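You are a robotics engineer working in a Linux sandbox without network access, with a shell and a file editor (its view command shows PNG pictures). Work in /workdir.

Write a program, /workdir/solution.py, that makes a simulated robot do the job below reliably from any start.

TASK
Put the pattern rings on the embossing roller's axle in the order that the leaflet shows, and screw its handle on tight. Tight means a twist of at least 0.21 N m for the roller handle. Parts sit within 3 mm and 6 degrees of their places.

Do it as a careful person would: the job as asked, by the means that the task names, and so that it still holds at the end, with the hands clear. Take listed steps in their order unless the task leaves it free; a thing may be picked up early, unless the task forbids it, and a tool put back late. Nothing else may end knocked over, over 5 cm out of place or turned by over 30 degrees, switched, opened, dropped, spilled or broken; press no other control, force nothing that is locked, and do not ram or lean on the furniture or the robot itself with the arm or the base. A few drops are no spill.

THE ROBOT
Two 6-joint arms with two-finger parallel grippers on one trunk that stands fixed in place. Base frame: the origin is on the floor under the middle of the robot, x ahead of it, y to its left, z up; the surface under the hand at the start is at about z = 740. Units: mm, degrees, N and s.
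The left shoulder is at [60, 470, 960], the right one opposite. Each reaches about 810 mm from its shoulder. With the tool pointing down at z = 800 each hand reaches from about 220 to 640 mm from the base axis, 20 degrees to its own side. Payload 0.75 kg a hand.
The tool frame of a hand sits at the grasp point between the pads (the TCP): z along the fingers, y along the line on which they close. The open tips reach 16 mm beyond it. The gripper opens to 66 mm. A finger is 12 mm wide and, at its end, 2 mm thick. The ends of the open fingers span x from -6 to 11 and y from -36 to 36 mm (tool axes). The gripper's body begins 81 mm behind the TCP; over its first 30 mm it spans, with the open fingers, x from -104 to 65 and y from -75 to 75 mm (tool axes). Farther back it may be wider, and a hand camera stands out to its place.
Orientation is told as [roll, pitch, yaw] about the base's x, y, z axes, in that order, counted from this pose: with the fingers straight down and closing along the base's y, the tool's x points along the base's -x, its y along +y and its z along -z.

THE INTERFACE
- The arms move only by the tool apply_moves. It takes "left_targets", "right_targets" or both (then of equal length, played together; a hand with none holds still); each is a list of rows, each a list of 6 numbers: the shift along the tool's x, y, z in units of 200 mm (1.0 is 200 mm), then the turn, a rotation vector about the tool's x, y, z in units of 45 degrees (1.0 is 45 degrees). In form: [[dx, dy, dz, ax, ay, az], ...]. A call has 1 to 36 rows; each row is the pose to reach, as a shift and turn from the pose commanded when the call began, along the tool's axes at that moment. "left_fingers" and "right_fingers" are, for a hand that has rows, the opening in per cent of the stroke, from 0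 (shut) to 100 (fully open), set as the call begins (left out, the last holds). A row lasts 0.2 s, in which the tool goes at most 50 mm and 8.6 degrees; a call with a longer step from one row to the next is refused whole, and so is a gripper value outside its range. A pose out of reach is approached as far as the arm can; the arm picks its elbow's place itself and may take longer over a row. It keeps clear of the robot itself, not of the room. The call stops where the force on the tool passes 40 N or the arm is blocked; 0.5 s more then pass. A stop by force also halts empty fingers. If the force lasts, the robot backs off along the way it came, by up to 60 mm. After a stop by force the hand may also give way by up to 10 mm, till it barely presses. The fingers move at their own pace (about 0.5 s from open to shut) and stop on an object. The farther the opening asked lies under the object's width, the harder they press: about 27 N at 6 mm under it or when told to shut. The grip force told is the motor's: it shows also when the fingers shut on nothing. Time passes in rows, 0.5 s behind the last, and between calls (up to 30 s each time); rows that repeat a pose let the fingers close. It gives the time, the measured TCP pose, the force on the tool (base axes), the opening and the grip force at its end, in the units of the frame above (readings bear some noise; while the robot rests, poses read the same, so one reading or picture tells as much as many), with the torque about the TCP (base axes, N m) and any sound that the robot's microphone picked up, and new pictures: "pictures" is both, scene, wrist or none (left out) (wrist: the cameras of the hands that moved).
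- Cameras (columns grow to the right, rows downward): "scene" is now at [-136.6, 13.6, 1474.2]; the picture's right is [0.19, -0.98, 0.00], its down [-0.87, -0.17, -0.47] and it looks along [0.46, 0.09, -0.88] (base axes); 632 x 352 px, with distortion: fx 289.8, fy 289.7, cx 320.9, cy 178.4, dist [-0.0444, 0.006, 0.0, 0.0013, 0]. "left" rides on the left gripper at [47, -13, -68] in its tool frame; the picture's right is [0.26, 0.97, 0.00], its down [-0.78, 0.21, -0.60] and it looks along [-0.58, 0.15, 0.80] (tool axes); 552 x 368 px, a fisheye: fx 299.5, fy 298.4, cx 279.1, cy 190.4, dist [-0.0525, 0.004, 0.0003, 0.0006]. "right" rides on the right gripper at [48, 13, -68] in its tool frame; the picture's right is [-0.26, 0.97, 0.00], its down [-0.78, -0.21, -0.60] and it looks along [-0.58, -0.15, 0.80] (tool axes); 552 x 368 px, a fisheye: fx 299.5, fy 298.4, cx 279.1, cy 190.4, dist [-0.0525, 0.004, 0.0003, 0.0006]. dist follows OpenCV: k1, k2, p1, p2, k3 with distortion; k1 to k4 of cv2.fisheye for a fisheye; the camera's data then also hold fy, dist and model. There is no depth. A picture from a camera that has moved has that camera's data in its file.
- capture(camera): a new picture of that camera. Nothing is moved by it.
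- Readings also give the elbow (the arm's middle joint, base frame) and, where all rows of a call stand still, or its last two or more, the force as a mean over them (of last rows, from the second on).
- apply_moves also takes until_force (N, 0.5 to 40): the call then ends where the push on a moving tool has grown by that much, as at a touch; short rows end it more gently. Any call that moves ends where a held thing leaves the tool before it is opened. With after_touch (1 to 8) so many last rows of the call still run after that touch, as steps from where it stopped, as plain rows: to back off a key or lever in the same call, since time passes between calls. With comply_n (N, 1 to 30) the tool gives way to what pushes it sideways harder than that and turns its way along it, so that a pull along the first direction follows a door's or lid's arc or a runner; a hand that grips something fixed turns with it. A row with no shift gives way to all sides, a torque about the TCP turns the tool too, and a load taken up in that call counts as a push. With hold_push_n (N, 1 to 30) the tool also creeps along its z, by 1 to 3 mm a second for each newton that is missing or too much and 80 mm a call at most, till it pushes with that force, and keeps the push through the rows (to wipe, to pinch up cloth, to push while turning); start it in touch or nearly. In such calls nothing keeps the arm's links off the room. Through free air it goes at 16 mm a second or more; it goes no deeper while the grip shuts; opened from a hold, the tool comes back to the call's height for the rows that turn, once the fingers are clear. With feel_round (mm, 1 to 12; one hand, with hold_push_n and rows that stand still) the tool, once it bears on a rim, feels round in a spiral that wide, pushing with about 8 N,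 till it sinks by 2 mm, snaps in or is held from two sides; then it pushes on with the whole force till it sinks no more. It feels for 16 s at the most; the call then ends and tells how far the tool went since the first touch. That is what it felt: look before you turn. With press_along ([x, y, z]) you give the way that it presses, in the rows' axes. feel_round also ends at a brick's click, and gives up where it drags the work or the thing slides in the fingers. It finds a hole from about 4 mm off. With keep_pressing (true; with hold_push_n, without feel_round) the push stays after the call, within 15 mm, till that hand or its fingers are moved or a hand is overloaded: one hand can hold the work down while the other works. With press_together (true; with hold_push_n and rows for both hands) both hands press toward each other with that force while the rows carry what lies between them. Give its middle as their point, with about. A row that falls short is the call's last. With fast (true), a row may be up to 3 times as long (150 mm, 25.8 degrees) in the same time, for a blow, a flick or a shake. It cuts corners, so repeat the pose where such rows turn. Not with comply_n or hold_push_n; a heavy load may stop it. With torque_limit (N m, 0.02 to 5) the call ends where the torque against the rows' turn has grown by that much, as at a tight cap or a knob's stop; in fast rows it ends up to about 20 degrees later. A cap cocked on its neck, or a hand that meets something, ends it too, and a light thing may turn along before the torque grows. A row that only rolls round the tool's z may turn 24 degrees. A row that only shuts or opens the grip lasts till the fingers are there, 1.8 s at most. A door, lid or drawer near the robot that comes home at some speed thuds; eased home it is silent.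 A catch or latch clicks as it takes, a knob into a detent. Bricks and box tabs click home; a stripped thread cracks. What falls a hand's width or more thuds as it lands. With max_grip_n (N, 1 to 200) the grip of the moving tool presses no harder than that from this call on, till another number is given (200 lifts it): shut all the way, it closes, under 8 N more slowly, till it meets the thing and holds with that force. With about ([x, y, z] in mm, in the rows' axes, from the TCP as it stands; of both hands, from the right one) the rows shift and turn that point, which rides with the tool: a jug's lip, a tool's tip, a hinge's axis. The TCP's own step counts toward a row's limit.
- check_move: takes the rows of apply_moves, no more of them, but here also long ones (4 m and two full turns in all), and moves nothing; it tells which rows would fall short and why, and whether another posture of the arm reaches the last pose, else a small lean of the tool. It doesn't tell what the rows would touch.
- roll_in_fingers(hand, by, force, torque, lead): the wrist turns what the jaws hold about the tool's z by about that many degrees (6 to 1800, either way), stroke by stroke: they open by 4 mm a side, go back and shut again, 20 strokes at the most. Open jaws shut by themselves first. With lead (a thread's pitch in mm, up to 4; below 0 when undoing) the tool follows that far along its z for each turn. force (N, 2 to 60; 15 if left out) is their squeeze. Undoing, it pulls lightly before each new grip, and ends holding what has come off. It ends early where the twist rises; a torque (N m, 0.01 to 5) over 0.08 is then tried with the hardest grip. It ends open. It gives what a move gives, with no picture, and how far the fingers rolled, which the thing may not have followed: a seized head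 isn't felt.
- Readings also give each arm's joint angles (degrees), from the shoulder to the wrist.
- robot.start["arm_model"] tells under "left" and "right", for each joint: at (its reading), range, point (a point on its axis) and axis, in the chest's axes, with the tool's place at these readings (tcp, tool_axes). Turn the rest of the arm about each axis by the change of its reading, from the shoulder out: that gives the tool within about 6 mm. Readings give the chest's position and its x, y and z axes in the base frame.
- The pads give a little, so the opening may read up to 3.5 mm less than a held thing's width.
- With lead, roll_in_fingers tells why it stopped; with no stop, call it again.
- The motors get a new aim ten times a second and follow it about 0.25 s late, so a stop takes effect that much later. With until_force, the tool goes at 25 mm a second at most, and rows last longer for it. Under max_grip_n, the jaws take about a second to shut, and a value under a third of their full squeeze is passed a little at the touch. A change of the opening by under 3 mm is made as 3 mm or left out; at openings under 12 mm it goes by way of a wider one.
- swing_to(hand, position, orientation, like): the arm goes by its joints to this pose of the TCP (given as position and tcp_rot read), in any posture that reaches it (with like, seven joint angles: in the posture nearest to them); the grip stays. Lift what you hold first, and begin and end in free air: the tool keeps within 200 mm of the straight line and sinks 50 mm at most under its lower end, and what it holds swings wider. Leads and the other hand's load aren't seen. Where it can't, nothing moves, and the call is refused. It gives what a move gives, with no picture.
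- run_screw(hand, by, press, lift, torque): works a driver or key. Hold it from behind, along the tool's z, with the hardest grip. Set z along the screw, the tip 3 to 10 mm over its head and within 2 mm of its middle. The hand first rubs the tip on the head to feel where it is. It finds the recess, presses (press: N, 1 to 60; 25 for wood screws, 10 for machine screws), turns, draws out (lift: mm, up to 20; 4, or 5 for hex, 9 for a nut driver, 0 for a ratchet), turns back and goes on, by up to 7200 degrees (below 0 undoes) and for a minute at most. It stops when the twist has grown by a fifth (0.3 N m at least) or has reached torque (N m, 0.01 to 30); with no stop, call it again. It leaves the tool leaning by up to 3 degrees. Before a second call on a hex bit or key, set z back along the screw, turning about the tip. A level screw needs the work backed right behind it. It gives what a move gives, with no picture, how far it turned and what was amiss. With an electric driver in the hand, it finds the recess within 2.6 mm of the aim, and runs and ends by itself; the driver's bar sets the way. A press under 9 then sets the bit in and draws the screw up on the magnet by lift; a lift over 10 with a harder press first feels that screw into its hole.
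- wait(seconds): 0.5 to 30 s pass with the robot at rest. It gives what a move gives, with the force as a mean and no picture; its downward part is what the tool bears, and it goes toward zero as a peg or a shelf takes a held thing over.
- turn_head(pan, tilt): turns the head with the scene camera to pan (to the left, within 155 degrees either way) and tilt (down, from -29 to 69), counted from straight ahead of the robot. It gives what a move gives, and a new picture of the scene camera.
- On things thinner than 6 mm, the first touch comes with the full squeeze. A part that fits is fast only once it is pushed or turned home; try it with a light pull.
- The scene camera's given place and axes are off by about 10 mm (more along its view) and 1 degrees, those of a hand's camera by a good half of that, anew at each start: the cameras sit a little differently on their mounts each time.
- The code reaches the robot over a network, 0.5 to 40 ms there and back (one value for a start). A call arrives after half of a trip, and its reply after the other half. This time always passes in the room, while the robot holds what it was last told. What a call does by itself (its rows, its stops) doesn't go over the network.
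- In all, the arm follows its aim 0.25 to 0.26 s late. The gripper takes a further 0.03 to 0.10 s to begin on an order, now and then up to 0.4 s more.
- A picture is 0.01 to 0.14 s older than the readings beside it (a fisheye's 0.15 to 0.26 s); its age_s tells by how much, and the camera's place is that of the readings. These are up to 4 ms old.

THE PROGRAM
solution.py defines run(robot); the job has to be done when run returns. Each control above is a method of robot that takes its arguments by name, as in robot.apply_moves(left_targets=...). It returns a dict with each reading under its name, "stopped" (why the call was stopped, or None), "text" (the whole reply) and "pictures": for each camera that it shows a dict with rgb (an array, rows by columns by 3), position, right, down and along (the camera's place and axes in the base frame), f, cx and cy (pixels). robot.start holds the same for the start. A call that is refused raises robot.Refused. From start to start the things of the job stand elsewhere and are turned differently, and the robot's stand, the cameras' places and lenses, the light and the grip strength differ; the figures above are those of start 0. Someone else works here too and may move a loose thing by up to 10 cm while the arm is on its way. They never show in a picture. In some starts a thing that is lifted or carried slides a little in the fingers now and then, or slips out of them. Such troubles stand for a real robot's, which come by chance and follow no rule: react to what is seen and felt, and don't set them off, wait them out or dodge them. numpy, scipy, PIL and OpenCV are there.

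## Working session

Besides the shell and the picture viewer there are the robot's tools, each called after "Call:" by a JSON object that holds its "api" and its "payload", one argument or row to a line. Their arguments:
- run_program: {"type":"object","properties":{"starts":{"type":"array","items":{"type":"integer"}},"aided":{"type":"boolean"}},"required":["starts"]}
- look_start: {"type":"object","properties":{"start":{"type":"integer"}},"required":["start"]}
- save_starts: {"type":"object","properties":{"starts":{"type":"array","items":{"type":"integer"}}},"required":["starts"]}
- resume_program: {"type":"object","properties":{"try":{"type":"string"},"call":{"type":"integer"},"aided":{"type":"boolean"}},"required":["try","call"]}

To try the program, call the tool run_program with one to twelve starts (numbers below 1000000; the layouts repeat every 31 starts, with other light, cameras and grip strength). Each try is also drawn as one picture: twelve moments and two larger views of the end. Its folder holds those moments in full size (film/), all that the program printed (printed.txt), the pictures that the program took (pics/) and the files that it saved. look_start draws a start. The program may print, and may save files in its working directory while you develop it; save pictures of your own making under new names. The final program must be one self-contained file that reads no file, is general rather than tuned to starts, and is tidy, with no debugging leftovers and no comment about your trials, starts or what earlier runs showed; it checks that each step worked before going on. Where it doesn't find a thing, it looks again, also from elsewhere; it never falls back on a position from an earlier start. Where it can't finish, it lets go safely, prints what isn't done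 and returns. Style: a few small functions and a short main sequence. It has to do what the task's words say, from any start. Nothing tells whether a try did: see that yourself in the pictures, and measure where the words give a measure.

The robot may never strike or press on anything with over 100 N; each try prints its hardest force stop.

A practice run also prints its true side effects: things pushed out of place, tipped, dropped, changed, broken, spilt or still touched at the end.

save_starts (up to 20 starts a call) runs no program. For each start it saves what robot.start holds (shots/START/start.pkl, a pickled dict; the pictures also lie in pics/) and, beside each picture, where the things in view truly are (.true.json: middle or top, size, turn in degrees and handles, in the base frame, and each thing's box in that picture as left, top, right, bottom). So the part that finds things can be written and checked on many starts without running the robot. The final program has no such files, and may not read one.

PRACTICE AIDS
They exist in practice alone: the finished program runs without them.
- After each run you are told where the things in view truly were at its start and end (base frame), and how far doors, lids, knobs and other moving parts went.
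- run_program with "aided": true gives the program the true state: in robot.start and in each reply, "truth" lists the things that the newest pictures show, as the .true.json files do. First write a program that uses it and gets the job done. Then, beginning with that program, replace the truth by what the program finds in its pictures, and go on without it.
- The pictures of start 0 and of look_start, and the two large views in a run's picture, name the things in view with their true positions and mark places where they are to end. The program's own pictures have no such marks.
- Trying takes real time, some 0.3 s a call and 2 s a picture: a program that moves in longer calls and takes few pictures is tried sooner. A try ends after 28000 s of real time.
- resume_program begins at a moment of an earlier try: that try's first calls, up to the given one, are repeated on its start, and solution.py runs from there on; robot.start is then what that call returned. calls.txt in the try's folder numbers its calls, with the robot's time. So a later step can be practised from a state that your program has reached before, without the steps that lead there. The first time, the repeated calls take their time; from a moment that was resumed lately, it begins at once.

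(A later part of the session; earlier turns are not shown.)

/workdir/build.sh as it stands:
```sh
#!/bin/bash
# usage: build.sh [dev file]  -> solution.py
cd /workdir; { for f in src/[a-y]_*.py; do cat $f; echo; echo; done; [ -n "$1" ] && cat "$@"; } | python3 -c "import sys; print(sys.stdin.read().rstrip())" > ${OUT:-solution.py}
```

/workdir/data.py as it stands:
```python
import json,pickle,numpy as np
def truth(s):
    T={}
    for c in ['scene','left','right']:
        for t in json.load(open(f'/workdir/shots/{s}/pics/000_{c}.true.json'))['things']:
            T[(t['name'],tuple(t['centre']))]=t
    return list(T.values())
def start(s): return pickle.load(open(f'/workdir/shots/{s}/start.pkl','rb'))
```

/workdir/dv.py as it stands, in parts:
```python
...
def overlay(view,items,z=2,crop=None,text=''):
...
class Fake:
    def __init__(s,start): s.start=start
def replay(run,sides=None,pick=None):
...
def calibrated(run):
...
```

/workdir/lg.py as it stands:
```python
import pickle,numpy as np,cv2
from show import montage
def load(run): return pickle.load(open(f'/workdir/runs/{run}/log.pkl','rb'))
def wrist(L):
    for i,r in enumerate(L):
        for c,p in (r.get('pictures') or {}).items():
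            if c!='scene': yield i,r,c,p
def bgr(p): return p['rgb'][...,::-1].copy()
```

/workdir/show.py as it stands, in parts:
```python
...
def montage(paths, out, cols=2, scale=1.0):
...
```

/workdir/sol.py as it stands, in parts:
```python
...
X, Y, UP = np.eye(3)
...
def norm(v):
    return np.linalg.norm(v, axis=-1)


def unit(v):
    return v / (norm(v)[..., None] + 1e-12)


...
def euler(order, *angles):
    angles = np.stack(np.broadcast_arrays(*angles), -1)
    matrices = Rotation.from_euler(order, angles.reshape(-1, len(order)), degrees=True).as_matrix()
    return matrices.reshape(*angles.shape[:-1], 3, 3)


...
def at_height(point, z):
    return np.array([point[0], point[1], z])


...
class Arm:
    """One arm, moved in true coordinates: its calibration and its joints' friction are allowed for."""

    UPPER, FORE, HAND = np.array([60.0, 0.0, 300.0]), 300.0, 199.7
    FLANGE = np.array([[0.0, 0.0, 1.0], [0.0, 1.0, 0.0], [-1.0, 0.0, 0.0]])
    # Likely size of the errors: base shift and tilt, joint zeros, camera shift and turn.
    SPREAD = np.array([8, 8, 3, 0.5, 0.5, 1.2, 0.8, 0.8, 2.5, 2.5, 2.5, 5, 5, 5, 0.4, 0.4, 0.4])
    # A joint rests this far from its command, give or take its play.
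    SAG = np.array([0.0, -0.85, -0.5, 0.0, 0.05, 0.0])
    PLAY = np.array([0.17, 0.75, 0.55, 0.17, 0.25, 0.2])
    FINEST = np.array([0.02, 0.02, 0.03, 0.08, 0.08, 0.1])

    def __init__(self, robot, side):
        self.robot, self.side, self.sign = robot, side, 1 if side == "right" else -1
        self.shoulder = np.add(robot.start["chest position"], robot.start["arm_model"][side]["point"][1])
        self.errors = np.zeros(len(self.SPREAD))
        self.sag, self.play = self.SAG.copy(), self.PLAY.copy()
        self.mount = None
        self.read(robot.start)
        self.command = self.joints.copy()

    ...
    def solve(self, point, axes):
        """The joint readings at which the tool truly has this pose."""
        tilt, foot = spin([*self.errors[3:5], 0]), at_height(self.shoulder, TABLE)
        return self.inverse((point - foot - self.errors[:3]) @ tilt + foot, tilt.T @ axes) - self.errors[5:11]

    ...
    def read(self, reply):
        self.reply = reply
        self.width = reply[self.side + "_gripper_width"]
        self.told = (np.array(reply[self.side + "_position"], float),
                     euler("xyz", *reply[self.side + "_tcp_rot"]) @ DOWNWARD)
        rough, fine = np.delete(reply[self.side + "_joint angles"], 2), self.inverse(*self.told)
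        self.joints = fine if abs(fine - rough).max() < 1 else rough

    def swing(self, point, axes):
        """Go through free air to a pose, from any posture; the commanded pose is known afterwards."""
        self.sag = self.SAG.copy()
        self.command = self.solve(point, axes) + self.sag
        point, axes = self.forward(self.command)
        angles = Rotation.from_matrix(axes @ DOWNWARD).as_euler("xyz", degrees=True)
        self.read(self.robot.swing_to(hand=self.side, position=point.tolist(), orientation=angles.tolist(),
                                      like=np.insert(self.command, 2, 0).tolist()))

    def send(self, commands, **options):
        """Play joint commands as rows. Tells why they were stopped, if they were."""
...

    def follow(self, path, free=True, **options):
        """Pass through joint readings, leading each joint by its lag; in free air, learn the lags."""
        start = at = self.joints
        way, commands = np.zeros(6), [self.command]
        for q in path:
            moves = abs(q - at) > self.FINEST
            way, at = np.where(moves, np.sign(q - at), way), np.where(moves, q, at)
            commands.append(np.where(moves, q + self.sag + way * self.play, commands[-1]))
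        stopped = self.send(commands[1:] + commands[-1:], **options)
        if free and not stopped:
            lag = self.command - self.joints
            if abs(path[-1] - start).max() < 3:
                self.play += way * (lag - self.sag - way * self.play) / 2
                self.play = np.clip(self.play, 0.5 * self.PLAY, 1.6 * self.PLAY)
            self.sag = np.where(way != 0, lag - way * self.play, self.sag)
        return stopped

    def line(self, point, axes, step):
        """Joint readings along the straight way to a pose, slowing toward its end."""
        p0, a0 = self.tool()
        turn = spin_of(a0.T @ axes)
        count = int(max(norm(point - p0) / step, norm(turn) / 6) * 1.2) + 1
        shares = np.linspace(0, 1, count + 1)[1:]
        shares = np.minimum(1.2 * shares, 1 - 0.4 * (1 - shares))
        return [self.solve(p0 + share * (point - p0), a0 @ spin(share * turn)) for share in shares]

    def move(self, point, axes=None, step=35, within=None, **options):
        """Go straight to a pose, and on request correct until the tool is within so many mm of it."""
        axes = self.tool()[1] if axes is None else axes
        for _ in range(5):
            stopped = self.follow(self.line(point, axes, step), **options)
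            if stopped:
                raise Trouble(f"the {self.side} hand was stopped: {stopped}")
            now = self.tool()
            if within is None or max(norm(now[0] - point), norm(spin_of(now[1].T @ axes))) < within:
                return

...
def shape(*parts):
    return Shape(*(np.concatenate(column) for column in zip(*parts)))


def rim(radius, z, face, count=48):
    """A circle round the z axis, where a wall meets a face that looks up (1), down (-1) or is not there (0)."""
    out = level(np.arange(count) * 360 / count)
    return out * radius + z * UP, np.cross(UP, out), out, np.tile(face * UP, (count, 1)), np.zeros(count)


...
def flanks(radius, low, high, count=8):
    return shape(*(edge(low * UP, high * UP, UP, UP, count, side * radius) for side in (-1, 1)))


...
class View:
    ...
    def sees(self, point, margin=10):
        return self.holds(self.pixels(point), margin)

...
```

```bash
cd /workdir && python3 - <<'EOF'
s=open('src/b_arm.py').read()
a=s.index("    # A joint rests this far"); b=s.index("    def __init__")
s=s[:a]+'''    # Changes of the joint angles that are too small to ask for.
    FINEST = np.array([0.03, 0.03, 0.04, 0.12, 0.1, 0.15])

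'''+s[b:]
s=s.replace("        self.sag, self.play = self.SAG.copy(), self.PLAY.copy()\n","        self.trim = np.zeros(6)\n")
s=s.replace("""        self.sag = self.SAG.copy()
        self.command = self.solve(point, axes) + self.sag
""","""        self.command = self.solve(point, axes)
        self.command += self.lag(self.command, 0)
""")
a=s.index("    def follow("); b=s.index("    def line(")
s=s[:a]+'''    def lag(self, q, way):
        """How far the command must lead joints that turn this way, against their load and friction."""
        load = 0.0191 * (euler("Y", q[1]) @ self.UPPER)[0] + 3.45 * np.sin(np.radians(q[1] + q[2])) + 0.2
        sag = np.array([0, -0.05 - 0.16 * load, -0.47, 0, -0.1, 0])
        return sag + self.trim + way * np.array([0.12, 0.23 + 0.078 * load, 0.4, 0.1, 0.14, 0.1])

    def follow(self, path, free=True, **options):
        """Pass through joint readings, leading each joint by its lag; in free air, learn from the miss."""
        at, way, commands = self.joints, np.zeros(6), [self.command]
        for q in path:
            moves = abs(q - at) > self.FINEST
            way, at = np.where(moves, np.sign(q - at), way), np.where(moves, q, at)
            commands.append(np.where(moves, q + self.lag(q, way), commands[-1]))
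        stopped = self.send(commands[1:] + commands[-1:], **options)
        if free and not stopped:
            self.trim += 0.5 * (at - self.joints) * abs(way)
        return stopped

'''+s[b:]
s=s.replace("for _ in range(5):\n            stopped","for _ in range(6):\n            stopped")
open('src/b_arm.py','w').write(s)
EOF
OUT=sol.py ./build.sh; cat > t10.py <<'EOF'
from dv import *
ims=[]
AX=shape(flanks(6,-140,-15,60),flanks(4,-14,0,7),rim(3.3,0,1,16),rim(14,-155,1,24))
for run in ('009_start6','009_start26'):
    L,arms,sc,views,rings,f,h,T=calibrated(run)
    c=at_height(f(T['roller axle']['centre']),957); print(c,[a.errors[5:14] for a in arms])
    vs=[v for v in views[12:] if v.sees(c,5) and norm(v.place-c)<170]
    for v in vs[:8]: ims.append(overlay(v,[(AX,c,np.eye(3))],4,(c-UP*14,115,230),'%.0f el %.0f'%(norm(v.place-c),np.degrees(np.arcsin(unit(v.place-c)[2])))))
    for v in views[20:21]: big=overlay(v,[(AX,c,np.eye(3))],2)
montage(ims,'v/a.png',8,1); cv2.imwrite('v/b.png',big)
EOF
python3 t10.py
```

```text
[433.84 -39.03 957.  ] [array([ 0.67,  0.32, -0.2 , -2.09,  1.43,  1.54, -1.59, -2.  ,  2.57]), array([ 0.05,  0.03,  0.17, -0.16,  2.02,  0.43, -4.21, -1.6 ,  4.67])]
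[540.03 -40.62 957.  ] [array([ 0.16,  0.01,  0.38, -0.37, -0.88,  0.59,  4.21, -1.48, -6.96]), array([-0.21,  0.82,  0.44,  0.45, -0.88, -2.21, -0.29,  5.02,  1.57])]
```

View /workdir/v/a.png

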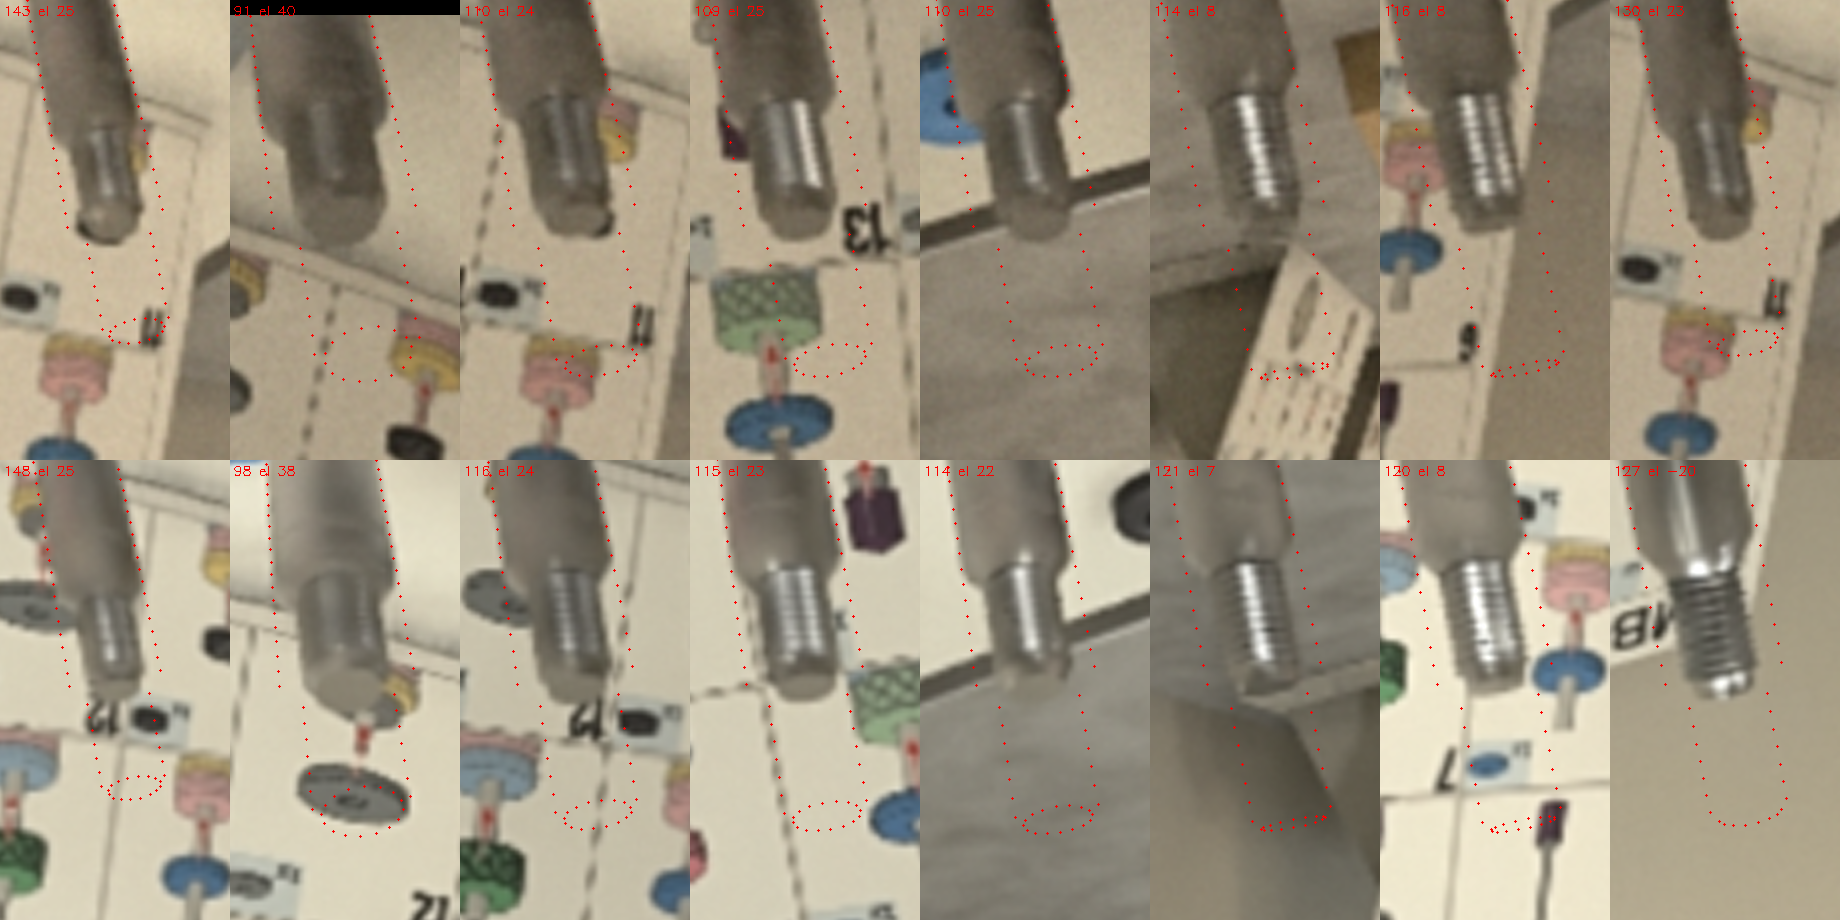

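View /workdir/v/b.png

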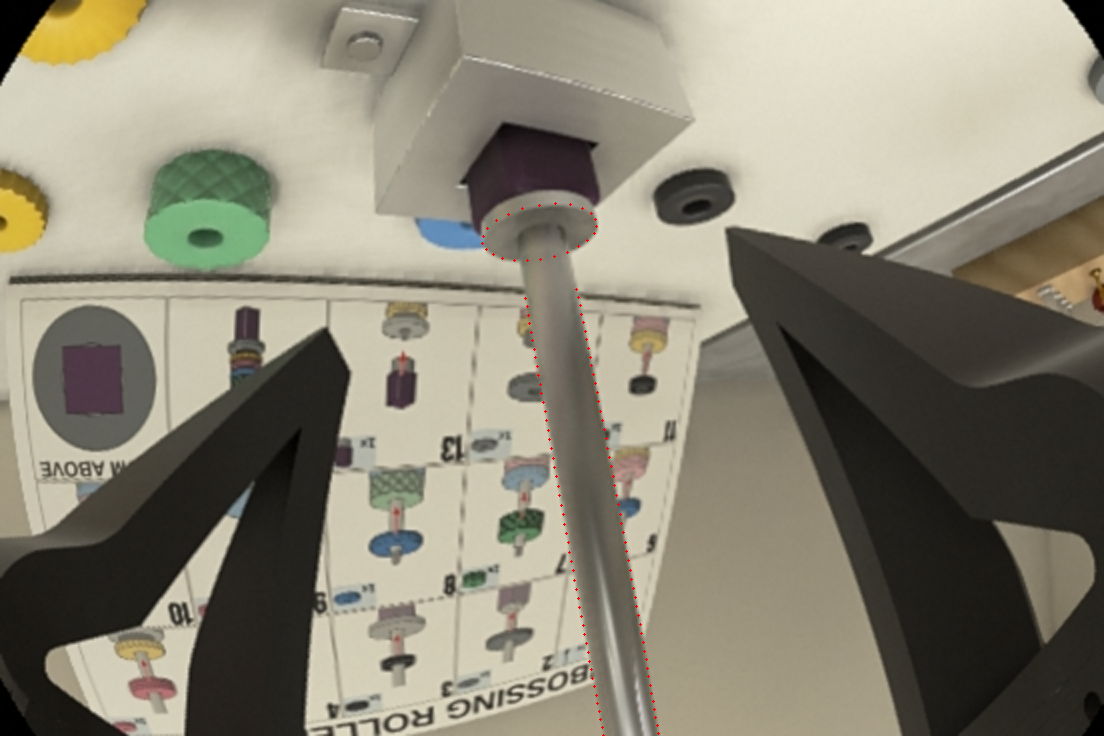

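```bash
cd /workdir && ls && cat build.sh && cat src/a_geom.py src/b_arm.py
```

```text
an1.py
an2.py
an3.py
an4.py
an5.py
an6.py
an7.py
an8.py
build.sh
data.py
dv.py
e1.py
e2.py
e3.py
e4.py
e5.py
e6.py
kin.py
lg.py
lib0.py
pics
runs
shots
show.py
sol.py
solution.py
spy.py
src
start0
t1.py
t10.py
t2.py
t3.py
t4.py
t5.py
t6.py
t7.py
t8.py
t9.py
v
vis0.py
vis1.py
#!/bin/bash
# usage: build.sh [dev file]  -> solution.py
cd /workdir; { for f in src/[a-y]_*.py; do cat $f; echo; echo; done; [ -n "$1" ] && cat "$@"; } | python3 -c "import sys; print(sys.stdin.read().rstrip())" > ${OUT:-solution.py}
"""Stack the pattern rings on the embossing roller's axle and screw its handle on tight.

Lengths are in mm and angles in degrees. A pose is a point and a matrix whose columns are its axes.
"""
from collections import namedtuple
from itertools import product

import cv2
import numpy as np
from scipy.optimize import least_squares
from scipy.spatial.transform import Rotation

TABLE = 740.0
# Radius and height of the rings, and the leaflet's order from the collar up.
RINGS = {"grey": (28.0, 9.0), "black": (18.0, 10.0), "yellow": (24.3, 9.0),
         "pink": (24.0, 15.0), "blue": (24.2, 10.0), "green": (23.8, 22.0)}
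ORDER = ["grey", "black", "yellow", "pink", "blue", "green", "blue", "pink", "yellow", "black", "grey"]
# Heights of the standing axle's collar and tip.
COLLAR, TIP = TABLE + 62, TABLE + 202

X, Y, UP = np.eye(3)
DOWNWARD = np.diag([-1.0, 1.0, -1.0])


class Trouble(Exception):
    """A step that did not work."""


def norm(v):
    return np.linalg.norm(v, axis=-1)


def unit(v):
    return v / (norm(v)[..., None] + 1e-12)


def dot(a, b):
    return np.sum(a * b, axis=-1)


def spin(vector):
    return Rotation.from_rotvec(vector, degrees=True).as_matrix()


def spin_of(axes):
    return Rotation.from_matrix(axes).as_rotvec(degrees=True)


def euler(order, *angles):
    angles = np.stack(np.broadcast_arrays(*angles), -1)
    matrices = Rotation.from_euler(order, angles.reshape(-1, len(order)), degrees=True).as_matrix()
    return matrices.reshape(*angles.shape[:-1], 3, 3)


def bearing(v):
    return np.degrees(np.arctan2(v[..., 1], v[..., 0]))


def level(heading):
    return euler("Z", heading) @ X


def leaning(heading, lean, roll=0.0):
    """Tool axes with the fingers leaning from straight down toward the heading."""
    return euler("ZYX", heading, -lean, roll) @ DOWNWARD


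def at_height(point, z):
    return np.array([point[0], point[1], z])
# ---------------------------------------------------------------- the arms

class Arm:
    """One arm, moved in true coordinates: its calibration and its joints' friction are allowed for."""

    UPPER, FORE, HAND = np.array([60.0, 0.0, 300.0]), 300.0, 199.7
    FLANGE = np.array([[0.0, 0.0, 1.0], [0.0, 1.0, 0.0], [-1.0, 0.0, 0.0]])
    # Likely size of the errors: base shift and tilt, joint zeros, camera shift and turn.
    SPREAD = np.array([8, 8, 3, 0.5, 0.5, 1.2, 0.8, 0.8, 2.5, 2.5, 2.5, 5, 5, 5, 0.4, 0.4, 0.4])
    # Changes of the joint angles that are too small to ask for.
    FINEST = np.array([0.03, 0.03, 0.04, 0.12, 0.1, 0.15])

    def __init__(self, robot, side):
        self.robot, self.side, self.sign = robot, side, 1 if side == "right" else -1
        self.shoulder = np.add(robot.start["chest position"], robot.start["arm_model"][side]["point"][1])
        self.errors = np.zeros(len(self.SPREAD))
        self.trim = np.zeros(6)
        self.mount = None
        self.read(robot.start)
        self.command = self.joints.copy()

    def forward(self, joints):
        """The tool's pose as the robot reads it at these joint angles."""
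        q = np.moveaxis(joints, -1, 0)
        upper = euler("ZY", self.sign * q[0], q[1])
        fore = euler("ZY", self.sign * q[0], q[1] + q[2] - 90)
        hand = fore @ euler("XYX", self.sign * q[3], q[4], self.sign * q[5])
        return self.shoulder + upper @ self.UPPER + fore @ X * self.FORE + hand @ X * self.HAND, hand @ self.FLANGE

    def inverse(self, point, axes):
        """Joint angles for a pose as the robot reads it; the arm ends stretched where it is too far."""
        wrist = point - self.HAND * axes[:, 2] - self.shoulder
        upper, crook = norm(self.UPPER), np.arctan2(self.UPPER[0], self.UPPER[2])
        bend = np.arccos(np.clip((wrist @ wrist - upper ** 2 - self.FORE ** 2) / (2 * upper * self.FORE), -1, 1))
        lift = np.arctan2(norm(wrist[:2]), wrist[2]) - np.arctan2(np.sin(bend), upper / self.FORE + np.cos(bend))
        q2, q3 = np.degrees([lift - crook, bend + crook])
        hand = euler("ZY", bearing(wrist), q2 + q3 - 90).T @ axes @ self.FLANGE.T
        q4 = np.degrees(np.arctan(hand[1, 0] / (1e-12 - hand[2, 0])))
        rest = euler("X", -q4) @ hand
        q5, q6 = np.degrees(np.arctan2([-rest[2, 0], -rest[1, 2]], [rest[0, 0], rest[1, 1]]))
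        return np.array([self.sign * bearing(wrist), q2, q3, self.sign * q4, q5, self.sign * q6])

    def tool(self, joints=None, errors=None):
        """The tool's true pose."""
        errors = self.errors if errors is None else errors
        point, axes = self.forward((self.joints if joints is None else joints) + errors[5:11])
        tilt, foot = spin([*errors[3:5], 0]), at_height(self.shoulder, TABLE)
        return (point - foot) @ tilt.T + foot + errors[:3], tilt @ axes

    def camera(self, joints=None, errors=None):
        """The hand camera's true pose."""
        errors = self.errors if errors is None else errors
        point, axes = self.tool(joints, errors)
        return point + axes @ (self.mount[0] + errors[11:14]), axes @ self.mount[1] @ spin(errors[14:])

    def solve(self, point, axes):
        """The joint readings at which the tool truly has this pose."""
        tilt, foot = spin([*self.errors[3:5], 0]), at_height(self.shoulder, TABLE)
        return self.inverse((point - foot - self.errors[:3]) @ tilt + foot, tilt.T @ axes) - self.errors[5:11]

    def reaches(self, point, axes):
        q = self.solve(point, axes)
        return q[1] < 66 and 27 < q[2] < 165 and abs(q[3]) < 80 and 12 < abs(q[4]) < 120 and abs(q[5]) < 168

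    def read(self, reply):
        self.reply = reply
        self.width = reply[self.side + "_gripper_width"]
        self.told = (np.array(reply[self.side + "_position"], float),
                     euler("xyz", *reply[self.side + "_tcp_rot"]) @ DOWNWARD)
        rough, fine = np.delete(reply[self.side + "_joint angles"], 2), self.inverse(*self.told)
        self.joints = fine if abs(fine - rough).max() < 1 else rough

    def swing(self, point, axes):
        """Go through free air to a pose, from any posture; the commanded pose is known afterwards."""
        self.command = self.solve(point, axes)
        self.command += self.lag(self.command, 0)
        point, axes = self.forward(self.command)
        angles = Rotation.from_matrix(axes @ DOWNWARD).as_euler("xyz", degrees=True)
        self.read(self.robot.swing_to(hand=self.side, position=point.tolist(), orientation=angles.tolist(),
                                      like=np.insert(self.command, 2, 0).tolist()))

    def send(self, commands, **options):
        """Play joint commands as rows. Tells why they were stopped, if they were."""
        rows = []
        for last, q in zip([self.command, *commands], commands):
            (p0, p1), (a0, a1) = self.forward(np.array([last, q]))
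            parts = 1 + int(max(norm(p1 - p0) / 46, norm(spin_of(a0.T @ a1)) / 8))
            rows += list(np.linspace(last, q, parts + 1)[1:])
        for first in range(0, len(rows), 36):
            batch = np.array(rows[first:first + 36])
            (p0, a0), (points, axes) = self.forward(self.command), self.forward(batch)
            targets = np.c_[(points - p0) @ a0 / 200, spin_of(a0.T @ axes) / 45]
            self.read(self.robot.apply_moves(**{self.side + "_targets": targets.tolist()}, **options))
            if self.reply["stopped"]:
                self.command = self.joints.copy()
                return self.reply["stopped"]
            self.command = batch[-1]
        return None

    def lag(self, q, way):
        """How far the command must lead joints that turn this way, against their load and friction."""
        load = 0.0191 * (euler("Y", q[1]) @ self.UPPER)[0] + 3.45 * np.sin(np.radians(q[1] + q[2])) + 0.2
        sag = np.array([0, -0.05 - 0.16 * load, -0.47, 0, -0.1, 0])
        return sag + self.trim + way * np.array([0.12, 0.23 + 0.078 * load, 0.4, 0.1, 0.14, 0.1])

    def follow(self, path, free=True, **options):
        """Pass through joint readings, leading each joint by its lag; in free air, learn from the miss."""
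        at, way, commands = self.joints, np.zeros(6), [self.command]
        for q in path:
            moves = abs(q - at) > self.FINEST
            way, at = np.where(moves, np.sign(q - at), way), np.where(moves, q, at)
            commands.append(np.where(moves, q + self.lag(q, way), commands[-1]))
        stopped = self.send(commands[1:] + commands[-1:], **options)
        if free and not stopped:
            self.trim += 0.5 * (at - self.joints) * abs(way)
        return stopped

    def line(self, point, axes, step):
        """Joint readings along the straight way to a pose, slowing toward its end."""
        p0, a0 = self.tool()
        turn = spin_of(a0.T @ axes)
        count = int(max(norm(point - p0) / step, norm(turn) / 6) * 1.2) + 1
        shares = np.linspace(0, 1, count + 1)[1:]
        shares = np.minimum(1.2 * shares, 1 - 0.4 * (1 - shares))
        return [self.solve(p0 + share * (point - p0), a0 @ spin(share * turn)) for share in shares]

    def move(self, point, axes=None, step=35, within=None, **options):
        """Go straight to a pose, and on request correct until the tool is within so many mm of it."""
        axes = self.tool()[1] if axes is None else axes
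        for _ in range(6):
            stopped = self.follow(self.line(point, axes, step), **options)
            if stopped:
                raise Trouble(f"the {self.side} hand was stopped: {stopped}")
            now = self.tool()
            if within is None or max(norm(now[0] - point), norm(spin_of(now[1].T @ axes))) < within:
                return

    def fingers(self, opening):
        return {self.side + "_fingers": float(np.clip(opening / 0.66, 0, 100))}

    def grip(self, opening):
        self.send([self.command], **self.fingers(opening))

    def look(self):
        self.send([self.command], pictures="wrist")
        picture = self.reply["pictures"][self.side]
        if self.mount is None:
            place, axes = given_pose(picture)
            self.mount = (place - self.told[0]) @ self.told[1], self.told[1].T @ axes
        return View(picture, *self.camera(), self)
```

```bash
cd /workdir && cat src/c_vision.py src/d_find.py src/e_world.py
```

```text
# ---------------------------------------------------------------- finding outlines in pictures

# Points on a thing's edges: their place and direction, the normals of the two faces that meet there,
# and for the flank of a round part how far it stands out to the side.
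Shape = namedtuple("Shape", "point along face other bulge")
Match = namedtuple("Match", "point axes quality")


def shape(*parts):
    return Shape(*(np.concatenate(column) for column in zip(*parts)))


def rim(radius, z, face, count=48):
    """A circle round the z axis, where a wall meets a face that looks up (1), down (-1) or is not there (0)."""
    out = level(np.arange(count) * 360 / count)
    return out * radius + z * UP, np.cross(UP, out), out, np.tile(face * UP, (count, 1)), np.zeros(count)


def edge(start, end, face, other, count=8, bulge=0.0):
    points = np.linspace(start, end, 2 * count + 1)[1::2]
    return (points, *(np.tile(v, (count, 1)) for v in (unit(np.subtract(end, start)), face, other)),
            np.full(count, bulge))


def flanks(radius, low, high, count=8):
    return shape(*(edge(low * UP, high * UP, UP, UP, count, side * radius) for side in (-1, 1)))


def ring_shape(kind, count=64):
    """A ring, from the middle of its top."""
    radius, height = RINGS[kind]
    return shape(rim(radius, 0, 1, count), rim(radius, -height, -1, count), rim(6.5, 0, 0, count // 3))


def given_pose(picture):
    axes = np.array([picture["right"], picture["down"], picture["along"]], float).T
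    return np.array(picture["position"], float), Rotation.from_matrix(axes).as_matrix()


class View:
    """A picture, with the pose of its camera and the arm that carried it."""

    def __init__(self, picture, place, axes, arm=None):
        self.picture, self.place, self.axes, self.arm = picture, place, axes, arm
        self.joints = arm.joints.copy() if arm else None
        self.rgb = cv2.GaussianBlur(picture["rgb"].astype(np.float32), (0, 0), 0.6)

    def pixels(self, points):
        lens, k = self.picture, self.picture["dist"]
        x, y, z = np.moveaxis((points - self.place) @ self.axes, -1, 0)
        r = np.sqrt(x * x + y * y) + 1e-9
        if lens["model"] == "fisheye":
            t, terms = np.arctan2(r, z), [k[3], k[2], k[1], k[0], 1]
        else:
            t, terms = r / np.maximum(z, r / 3), [k[1], k[0], 1]
        gain = t * np.polyval(terms, t * t) / r
        return np.stack([lens["f"] * gain * x + lens["cx"], lens["fy"] * gain * y + lens["cy"]], -1)

    def holds(self, pixels, margin=2):
        return np.all((pixels > margin) & (pixels < np.array(self.rgb.shape[1::-1]) - 1 - margin), axis=-1)

    def sees(self, point, margin=10):
        return self.holds(self.pixels(point), margin)

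    def sample(self, pixels, image=None):
        return cv2.remap(self.rgb if image is None else image, pixels.astype(np.float32), None, cv2.INTER_LINEAR,
                         borderMode=cv2.BORDER_REPLICATE)

    def outline(self, form, points, axes):
        """Pixels, their normals and whether they show, for a shape set at each of several poses."""
        eye = ((self.place - points)[:, None] @ axes) - form.point
        sight = unit(eye)
        shows = (np.maximum(dot(sight, form.face), dot(sight, form.other)) > 0.12) | (form.bulge != 0)
        local = form.point + (form.bulge[:, None] * unit(np.cross(form.along, eye)) if form.bulge.any() else 0)
        back = np.swapaxes(axes, -1, -2)
        places = points[:, None] + local @ back
        pixels = self.pixels(places)
        normals = unit(self.pixels(places + 0.2 * form.along @ back) - pixels)[..., ::-1] * [1, -1]
        return pixels, normals, shows

    def grain(self, blur):
        """The direction of the edges at each pixel, as a doubled angle, strong and weak edges counting alike."""
        image = np.log(self.rgb + 25)
        image = cv2.GaussianBlur(image + 1.5 * (image - image.mean(2, keepdims=True)), (0, 0), max(0.3, 0.6 * blur))
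        slope = (np.gradient(image, axis=1) + 1j * np.gradient(image, axis=0)) * max(1, 0.7 * blur)
        grain = (slope ** 2).sum(2) / ((abs(slope) ** 2).sum(2) + 0.04 ** 2)
        return cv2.GaussianBlur(np.dstack([grain.real, grain.imag]).astype(np.float32), (0, 0), max(0.5, 0.5 * blur))

    def scores(self, form, points, axes=np.eye(3), step=2.0):
        """How well the picture's edges run along a shape at each of many places, about a step apart."""
        scores, seen = np.zeros(len(points)), np.flatnonzero(self.sees(points, 0))
        if len(seen):
            grain = self.grain(step * self.picture["f"] / np.median(norm(points[seen] - self.place)))
            for batch in np.array_split(seen, 1 + len(seen) // 3000):
                pixels, normals, shows = self.outline(form, points[batch], axes)
                doubled = np.stack([normals[..., 0] ** 2 - normals[..., 1] ** 2, 2 * normals.prod(-1)], -1)
                inside = shows & self.holds(pixels)
                total = np.sum(dot(self.sample(pixels, grain), doubled) * inside, 1)
                scores[batch] = total / np.maximum(inside.sum(1), 0.7 * shows.sum(1) + 1e-9)
        return scores

    def edges(self, pixels, normals, reach):
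        """How far along each normal the nearest good edge lies, and how much it counts."""
        steps, rows = np.arange(-reach - 1, reach + 1.1, 0.5), np.arange(len(pixels))
        lines = pixels[:, None] + steps[:, None] * normals[:, None]
        colours = np.mean([self.sample(lines + d * normals[:, None, ::-1] * [1, -1]) for d in (-1.5, 0, 1.5)], 0)
        change = (colours[:, 2:] - colours[:, :-2]) / (colours.mean((1, 2), keepdims=True) + 25)
        slope = np.sqrt(np.sum(change ** 2 + 4 * (change - change.mean(2, keepdims=True)) ** 2, 2))
        before, middle, after, steps = slope[:, :-2], slope[:, 1:-1], slope[:, 2:], steps[2:-2]
        peak = (middle >= before) & (middle >= after)
        best = rows, np.argmax(peak * np.minimum(middle, 0.1 + 0.2 * middle) * np.exp(-0.5 * (steps / reach) ** 2), 1)
        a, b, c = before[best], middle[best], after[best]
        shift = steps[best[1]] + 0.25 * np.clip((a - c) / (a - 2 * b + c - 1e-9), -2, 2)
        return shift, peak[best] * b ** 2 / (b ** 2 + 0.035 ** 2)

    def fit(self, form, point, axes, spread, reaches=(4, 3, 2, 2)):
        """Snap a shape to the picture's edges. Spread: how far it may shift along and turn about its own axes."""
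        spread, change = np.array(spread, float), np.zeros(6)
        for reach in reaches:
            trials = change + 0.05 * np.eye(7, 6, -1)
            pixels, normals, shows = self.outline(form, point + trials[:, :3] @ axes.T, axes @ spin(trials[:, 3:]))
            rates = dot(pixels[1:] - pixels[0], normals[0]).T / 0.05
            shifts, strengths = self.edges(pixels[0], normals[0], reach)
            used, step = shows[0] & self.holds(pixels[0], reach + 1), np.zeros(6)
            for scale in np.maximum(0.7, reach / np.array([1, 2, 3, 3])):
                weights = used * strengths / (1 + ((shifts - rates @ step) / scale) ** 2)
                step = np.linalg.solve((rates.T * weights) @ rates + np.diag(spread ** -2),
                                       rates.T @ (weights * shifts) - change / spread ** 2)
            change += step
        quality = weights.sum() / max(used.sum(), 0.7 * shows[0].sum(), 1)
        return Match(point + axes @ change[:3], axes @ spin(change[3:]), quality)

    def ray_to(self, point, z):
        """Where the line of sight through a point comes to a height."""
        return self.place + (point - self.place) * (z - self.place[2]) / (point[2] - self.place[2])


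def grid(centre, half, step, axes=np.eye(3)):
    counts = (np.array(half) / step).astype(int)
    return centre + step * np.array(list(product(*(range(-n, n + 1) for n in counts))), float) @ axes.T


def peaks(points, scores, apart, least, most=30):
    """The best scoring points that lie apart from each other."""
    found, scores = [], scores.copy()
    while len(found) < most and scores.max() > least:
        found.append(points[scores.argmax()])
        scores[norm(points - found[-1]) < apart] = 0
    return found
# ---------------------------------------------------------------- the things in a picture

# A ring's colour against the table: log of red over green, of blue over green, and of brightness.
TINTS = {"grey": (0.0, 0.03, -0.32), "black": (0.01, 0.03, -0.95), "yellow": (0.12, -0.76, -0.33),
         "pink": (0.34, 0.12, -0.16), "blue": (-0.32, 0.31, -0.35), "green": (-0.35, -0.22, -0.32)}
FIELD = grid(np.array([480, 0, TABLE + 12]), (320, 520, 0), 3.5)
FINGERS = shape(*(edge(np.multiply(a, (1, side, 1)), np.multiply(b, (1, side, 1)), X, -UP, 10)
                  for side in (-1, 1) for a, b in (((-1.3, 33, 15.6), (8.6, 33, 15.6)),
                                                   ((-1.3, 33, 15.6), (-8.5, 35, -4)),
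                                                   ((8.6, 34.5, 15.6), (12.1, 44.4, -4)))))


def colours_round(view, point, radii, axes=np.eye(3)):
    around = level(np.arange(0, 360, 15.0)) @ axes.T
    return view.sample(view.pixels(point + np.array(radii)[:, None, None] * around)).reshape(-1, 3)


def ring_colour(view, top, radius):
    """Which of the rings' colours a disc on the table has, if any."""
    body = np.median(colours_round(view, top, radius * np.array([0.55, 0.7, 0.8])), 0)
    white = np.percentile(colours_round(view, top, radius * np.array([1.5, 1.9])), 70, axis=0)
    red, green, blue = np.log((body + 10) / (white + 10))
    gaps = {kind: norm(np.subtract((red - green, blue - green, (red + green + blue) / 3), tint) * (1, 1, 0.4))
            for kind, tint in TINTS.items()}
    return min(gaps, key=gaps.get) if min(gaps.values()) < 0.3 else None


def has_hole(view, top):
    hole, body = (colours_round(view, top, radii).mean(1) for radii in ((1, 3, 5), (11, 14)))
    return np.percentile(hole, 10) < 0.85 * np.median(body)


def ring_near(view, kind, near, half):
    """The ring of this colour that lies on the table near a place, or None."""
    top, step = at_height(near, TABLE + RINGS[kind][1]), max(1.0, norm(near - view.place) / 250)
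    places = grid(top, (half, half, 0), step)
    for place in peaks(places, view.scores(ring_shape(kind, 32), places, step=step), 12, 0.35, 3):
        ring = view.fit(ring_shape(kind), place, np.eye(3), (20, 20, 20, 1.5, 1.5, 0.01))
        size = norm(view.ray_to(ring.point, top[2]) - view.place) / norm(ring.point - view.place)
        if (ring.quality > 0.55 and 0.85 < size < 1.12 and ring_colour(view, ring.point, RINGS[kind][0]) == kind
                and (kind == "black" or has_hole(view, ring.point))):
            return ring.point
    return None


def rings_in(view):
    """Colour and top of each ring that shows on the table."""
    sight = FIELD - view.place
    places = FIELD[(-sight[:, 2] > 0.4 * norm(sight))]
    radii = (18, 24, 28)
    scores = np.array([view.scores(shape(rim(radius, 0, 1, 18)), places, step=3.5) for radius in radii])
    found = []
    for place in peaks(places, scores.max(0), 25, 0.45):
        kind = ring_colour(view, place, radii[scores[:, norm(places - place).argmin()].argmax()])
        top = ring_near(view, kind, place, 10) if kind else None
        if top is not None:
            found.append((kind, top))
    return found


def grasp_point_in(views):
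    """The grasp point in the hand camera's frame, from its open fingers, which stay dark in all the views."""
    picture = dict(views[0].picture, rgb=np.percentile([view.picture["rgb"] for view in views], 75, axis=0))
    view = View(picture, *views[0].arm.mount)
    places = grid(np.zeros(3), (15, 15, 18), 1.5)
    near = places[view.scores(FINGERS, places, step=1.5).argmax()]
    fingers = view.fit(FINGERS, near, np.eye(3), (9, 9, 9, 0.01, 0.01, 0.01), (8, 5, 3, 2, 2))
    return (fingers.point - view.place) @ view.axes if fingers.quality > 0.5 else None
# ---------------------------------------------------------------- where things are, and how far the arms are off

class Thing:
    """A part at a known height; its place on the table is worked out from sightings."""

    def __init__(self, kind, point):
        self.kind, self.point, self.axes = kind, np.array(point, float), np.eye(3)


# A thing (or, with None, the arm's own grasp point) as seen in a hand camera's frame, and how sure its range is.
Sighting = namedtuple("Sighting", "arm joints thing seen doubt")


def sighting(view, thing, point):
    seen = (point - view.place) @ view.axes
    return Sighting(view.arm, view.joints, thing, seen, 0.5 + seen @ seen / 5000)


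def misses(arm, errors, joints, points, seen, doubts):
    """By how many standard errors sightings miss their things, across and along the line of sight."""
    places, axes = arm.camera(joints, errors)
    points = np.where(np.isnan(points), arm.tool(joints, errors)[0], points)
    expected, ranges = np.einsum("ni,nij->nj", points - places, axes), norm(seen)
    across = (unit(expected) - unit(seen)) * (ranges / (0.2 + ranges / 1000))[:, None]
    return np.c_[across, (norm(expected) - ranges) / doubts]


def adjust(arms, sightings):
    """Find the arms' errors and the things' places that fit all sightings best."""
    things = list(dict.fromkeys(s.thing for s in sightings if s.thing))
    guesses, size = np.array([thing.point for thing in things]), len(Arm.SPREAD)
    groups = [[(s.joints, things.index(s.thing) if s.thing else -1, s.seen, s.doubt) for s in sightings if s.arm is arm]
              for arm in arms]
    groups = [[np.array(column) for column in zip(*group)] for group in groups]

    def unpack(x):
        shifts = x[len(arms) * size:].reshape(-1, 2) * 20
        return x[:len(arms) * size].reshape(-1, size) * Arm.SPREAD, guesses + np.pad(shifts, ((0, 0), (0, 1)))

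    def residuals(x):
        errors, points = unpack(x)
        points = np.r_[points, np.full((1, 3), np.nan)]
        gaps = np.concatenate([misses(arm, own, group[0], points[group[1]], *group[2:])
                               for arm, own, group in zip(arms, errors, groups) if group])
        return np.r_[(gaps / (1 + dot(gaps, gaps)[:, None] / 4) ** 0.35).ravel(), x]

    start = np.r_[np.ravel([arm.errors / Arm.SPREAD for arm in arms]), np.zeros(2 * len(things))]
    errors, points = unpack(least_squares(residuals, start, method="lm", ftol=1e-4).x)
    for arm, own in zip(arms, errors):
        arm.errors = own
    for thing, point in zip(things, points):
        thing.point = point


def pair_up(view, found, rings):
    """Sightings of known rings among those found in a view that may be some degrees off."""
    pairs = [(ring, top) for kind, top in found for ring in rings if ring.kind == kind]
    if not pairs:
        return []
    known, seen = (unit(np.array(points) - view.place) for points in zip(*((r.point, top) for r, top in pairs)))
    turns = np.cross(seen, known)
    gaps = np.degrees(norm(seen + np.cross(turns[:, None], seen) - known))
    gaps = gaps[np.argmax(np.exp(-(gaps / 2.5) ** 2).sum(1) - (np.degrees(norm(turns)) / 8) ** 2)]
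    return [sighting(view, ring, top) for (ring, top), gap in zip(pairs, gaps) if gap < 3]


def gather(finds):
    """Group what calibrated views found into rings; the ones seen most often come first."""
    groups = {}
    for view, kind, seen in sorted(finds, key=lambda find: norm(find[2])):
        point = view.place + view.axes @ seen
        top = view.ray_to(point, TABLE + RINGS[kind][1])
        ring = next((r for r in groups if r.kind == kind and norm(r.point - top) < 20), Thing(kind, top))
        groups.setdefault(ring, []).append(sighting(view, ring, point))
    return dict(sorted(groups.items(), key=lambda item: -len(item[1])))


def map_rings(arms, scene, views):
    """Calibrate the arms on the rings and their own fingers. Gives the rings and the sightings."""
    rings = [Thing(kind, scene.ray_to(top, TABLE + RINGS[kind][1])) for kind, top in rings_in(scene)]
    fingers, paired, finds = [], [], []
    for arm in arms:
        seen = grasp_point_in([view for view in views if view.arm is arm])
        if seen is not None:
            fingers.append(Sighting(arm, arm.joints, None, seen, 0.5))
    for view in views:
        found = rings_in(view)
        paired += pair_up(view, found, rings)
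        finds += [(view, kind, (top - view.place) @ view.axes) for kind, top in found]
    if len(paired) < 8:
        raise Trouble("too few rings show on the table")
    for _ in range(3):
        adjust(arms, fingers + paired)
        for view in views:
            view.place, view.axes = view.arm.camera(view.joints)
        groups = gather(finds)
        rings = [ring for kind in RINGS for ring in [r for r in groups if r.kind == kind][:ORDER.count(kind)]]
        paired = [seen for ring in rings for seen in groups[ring]]
    adjust(arms, fingers + paired)
    return rings, fingers + paired
```

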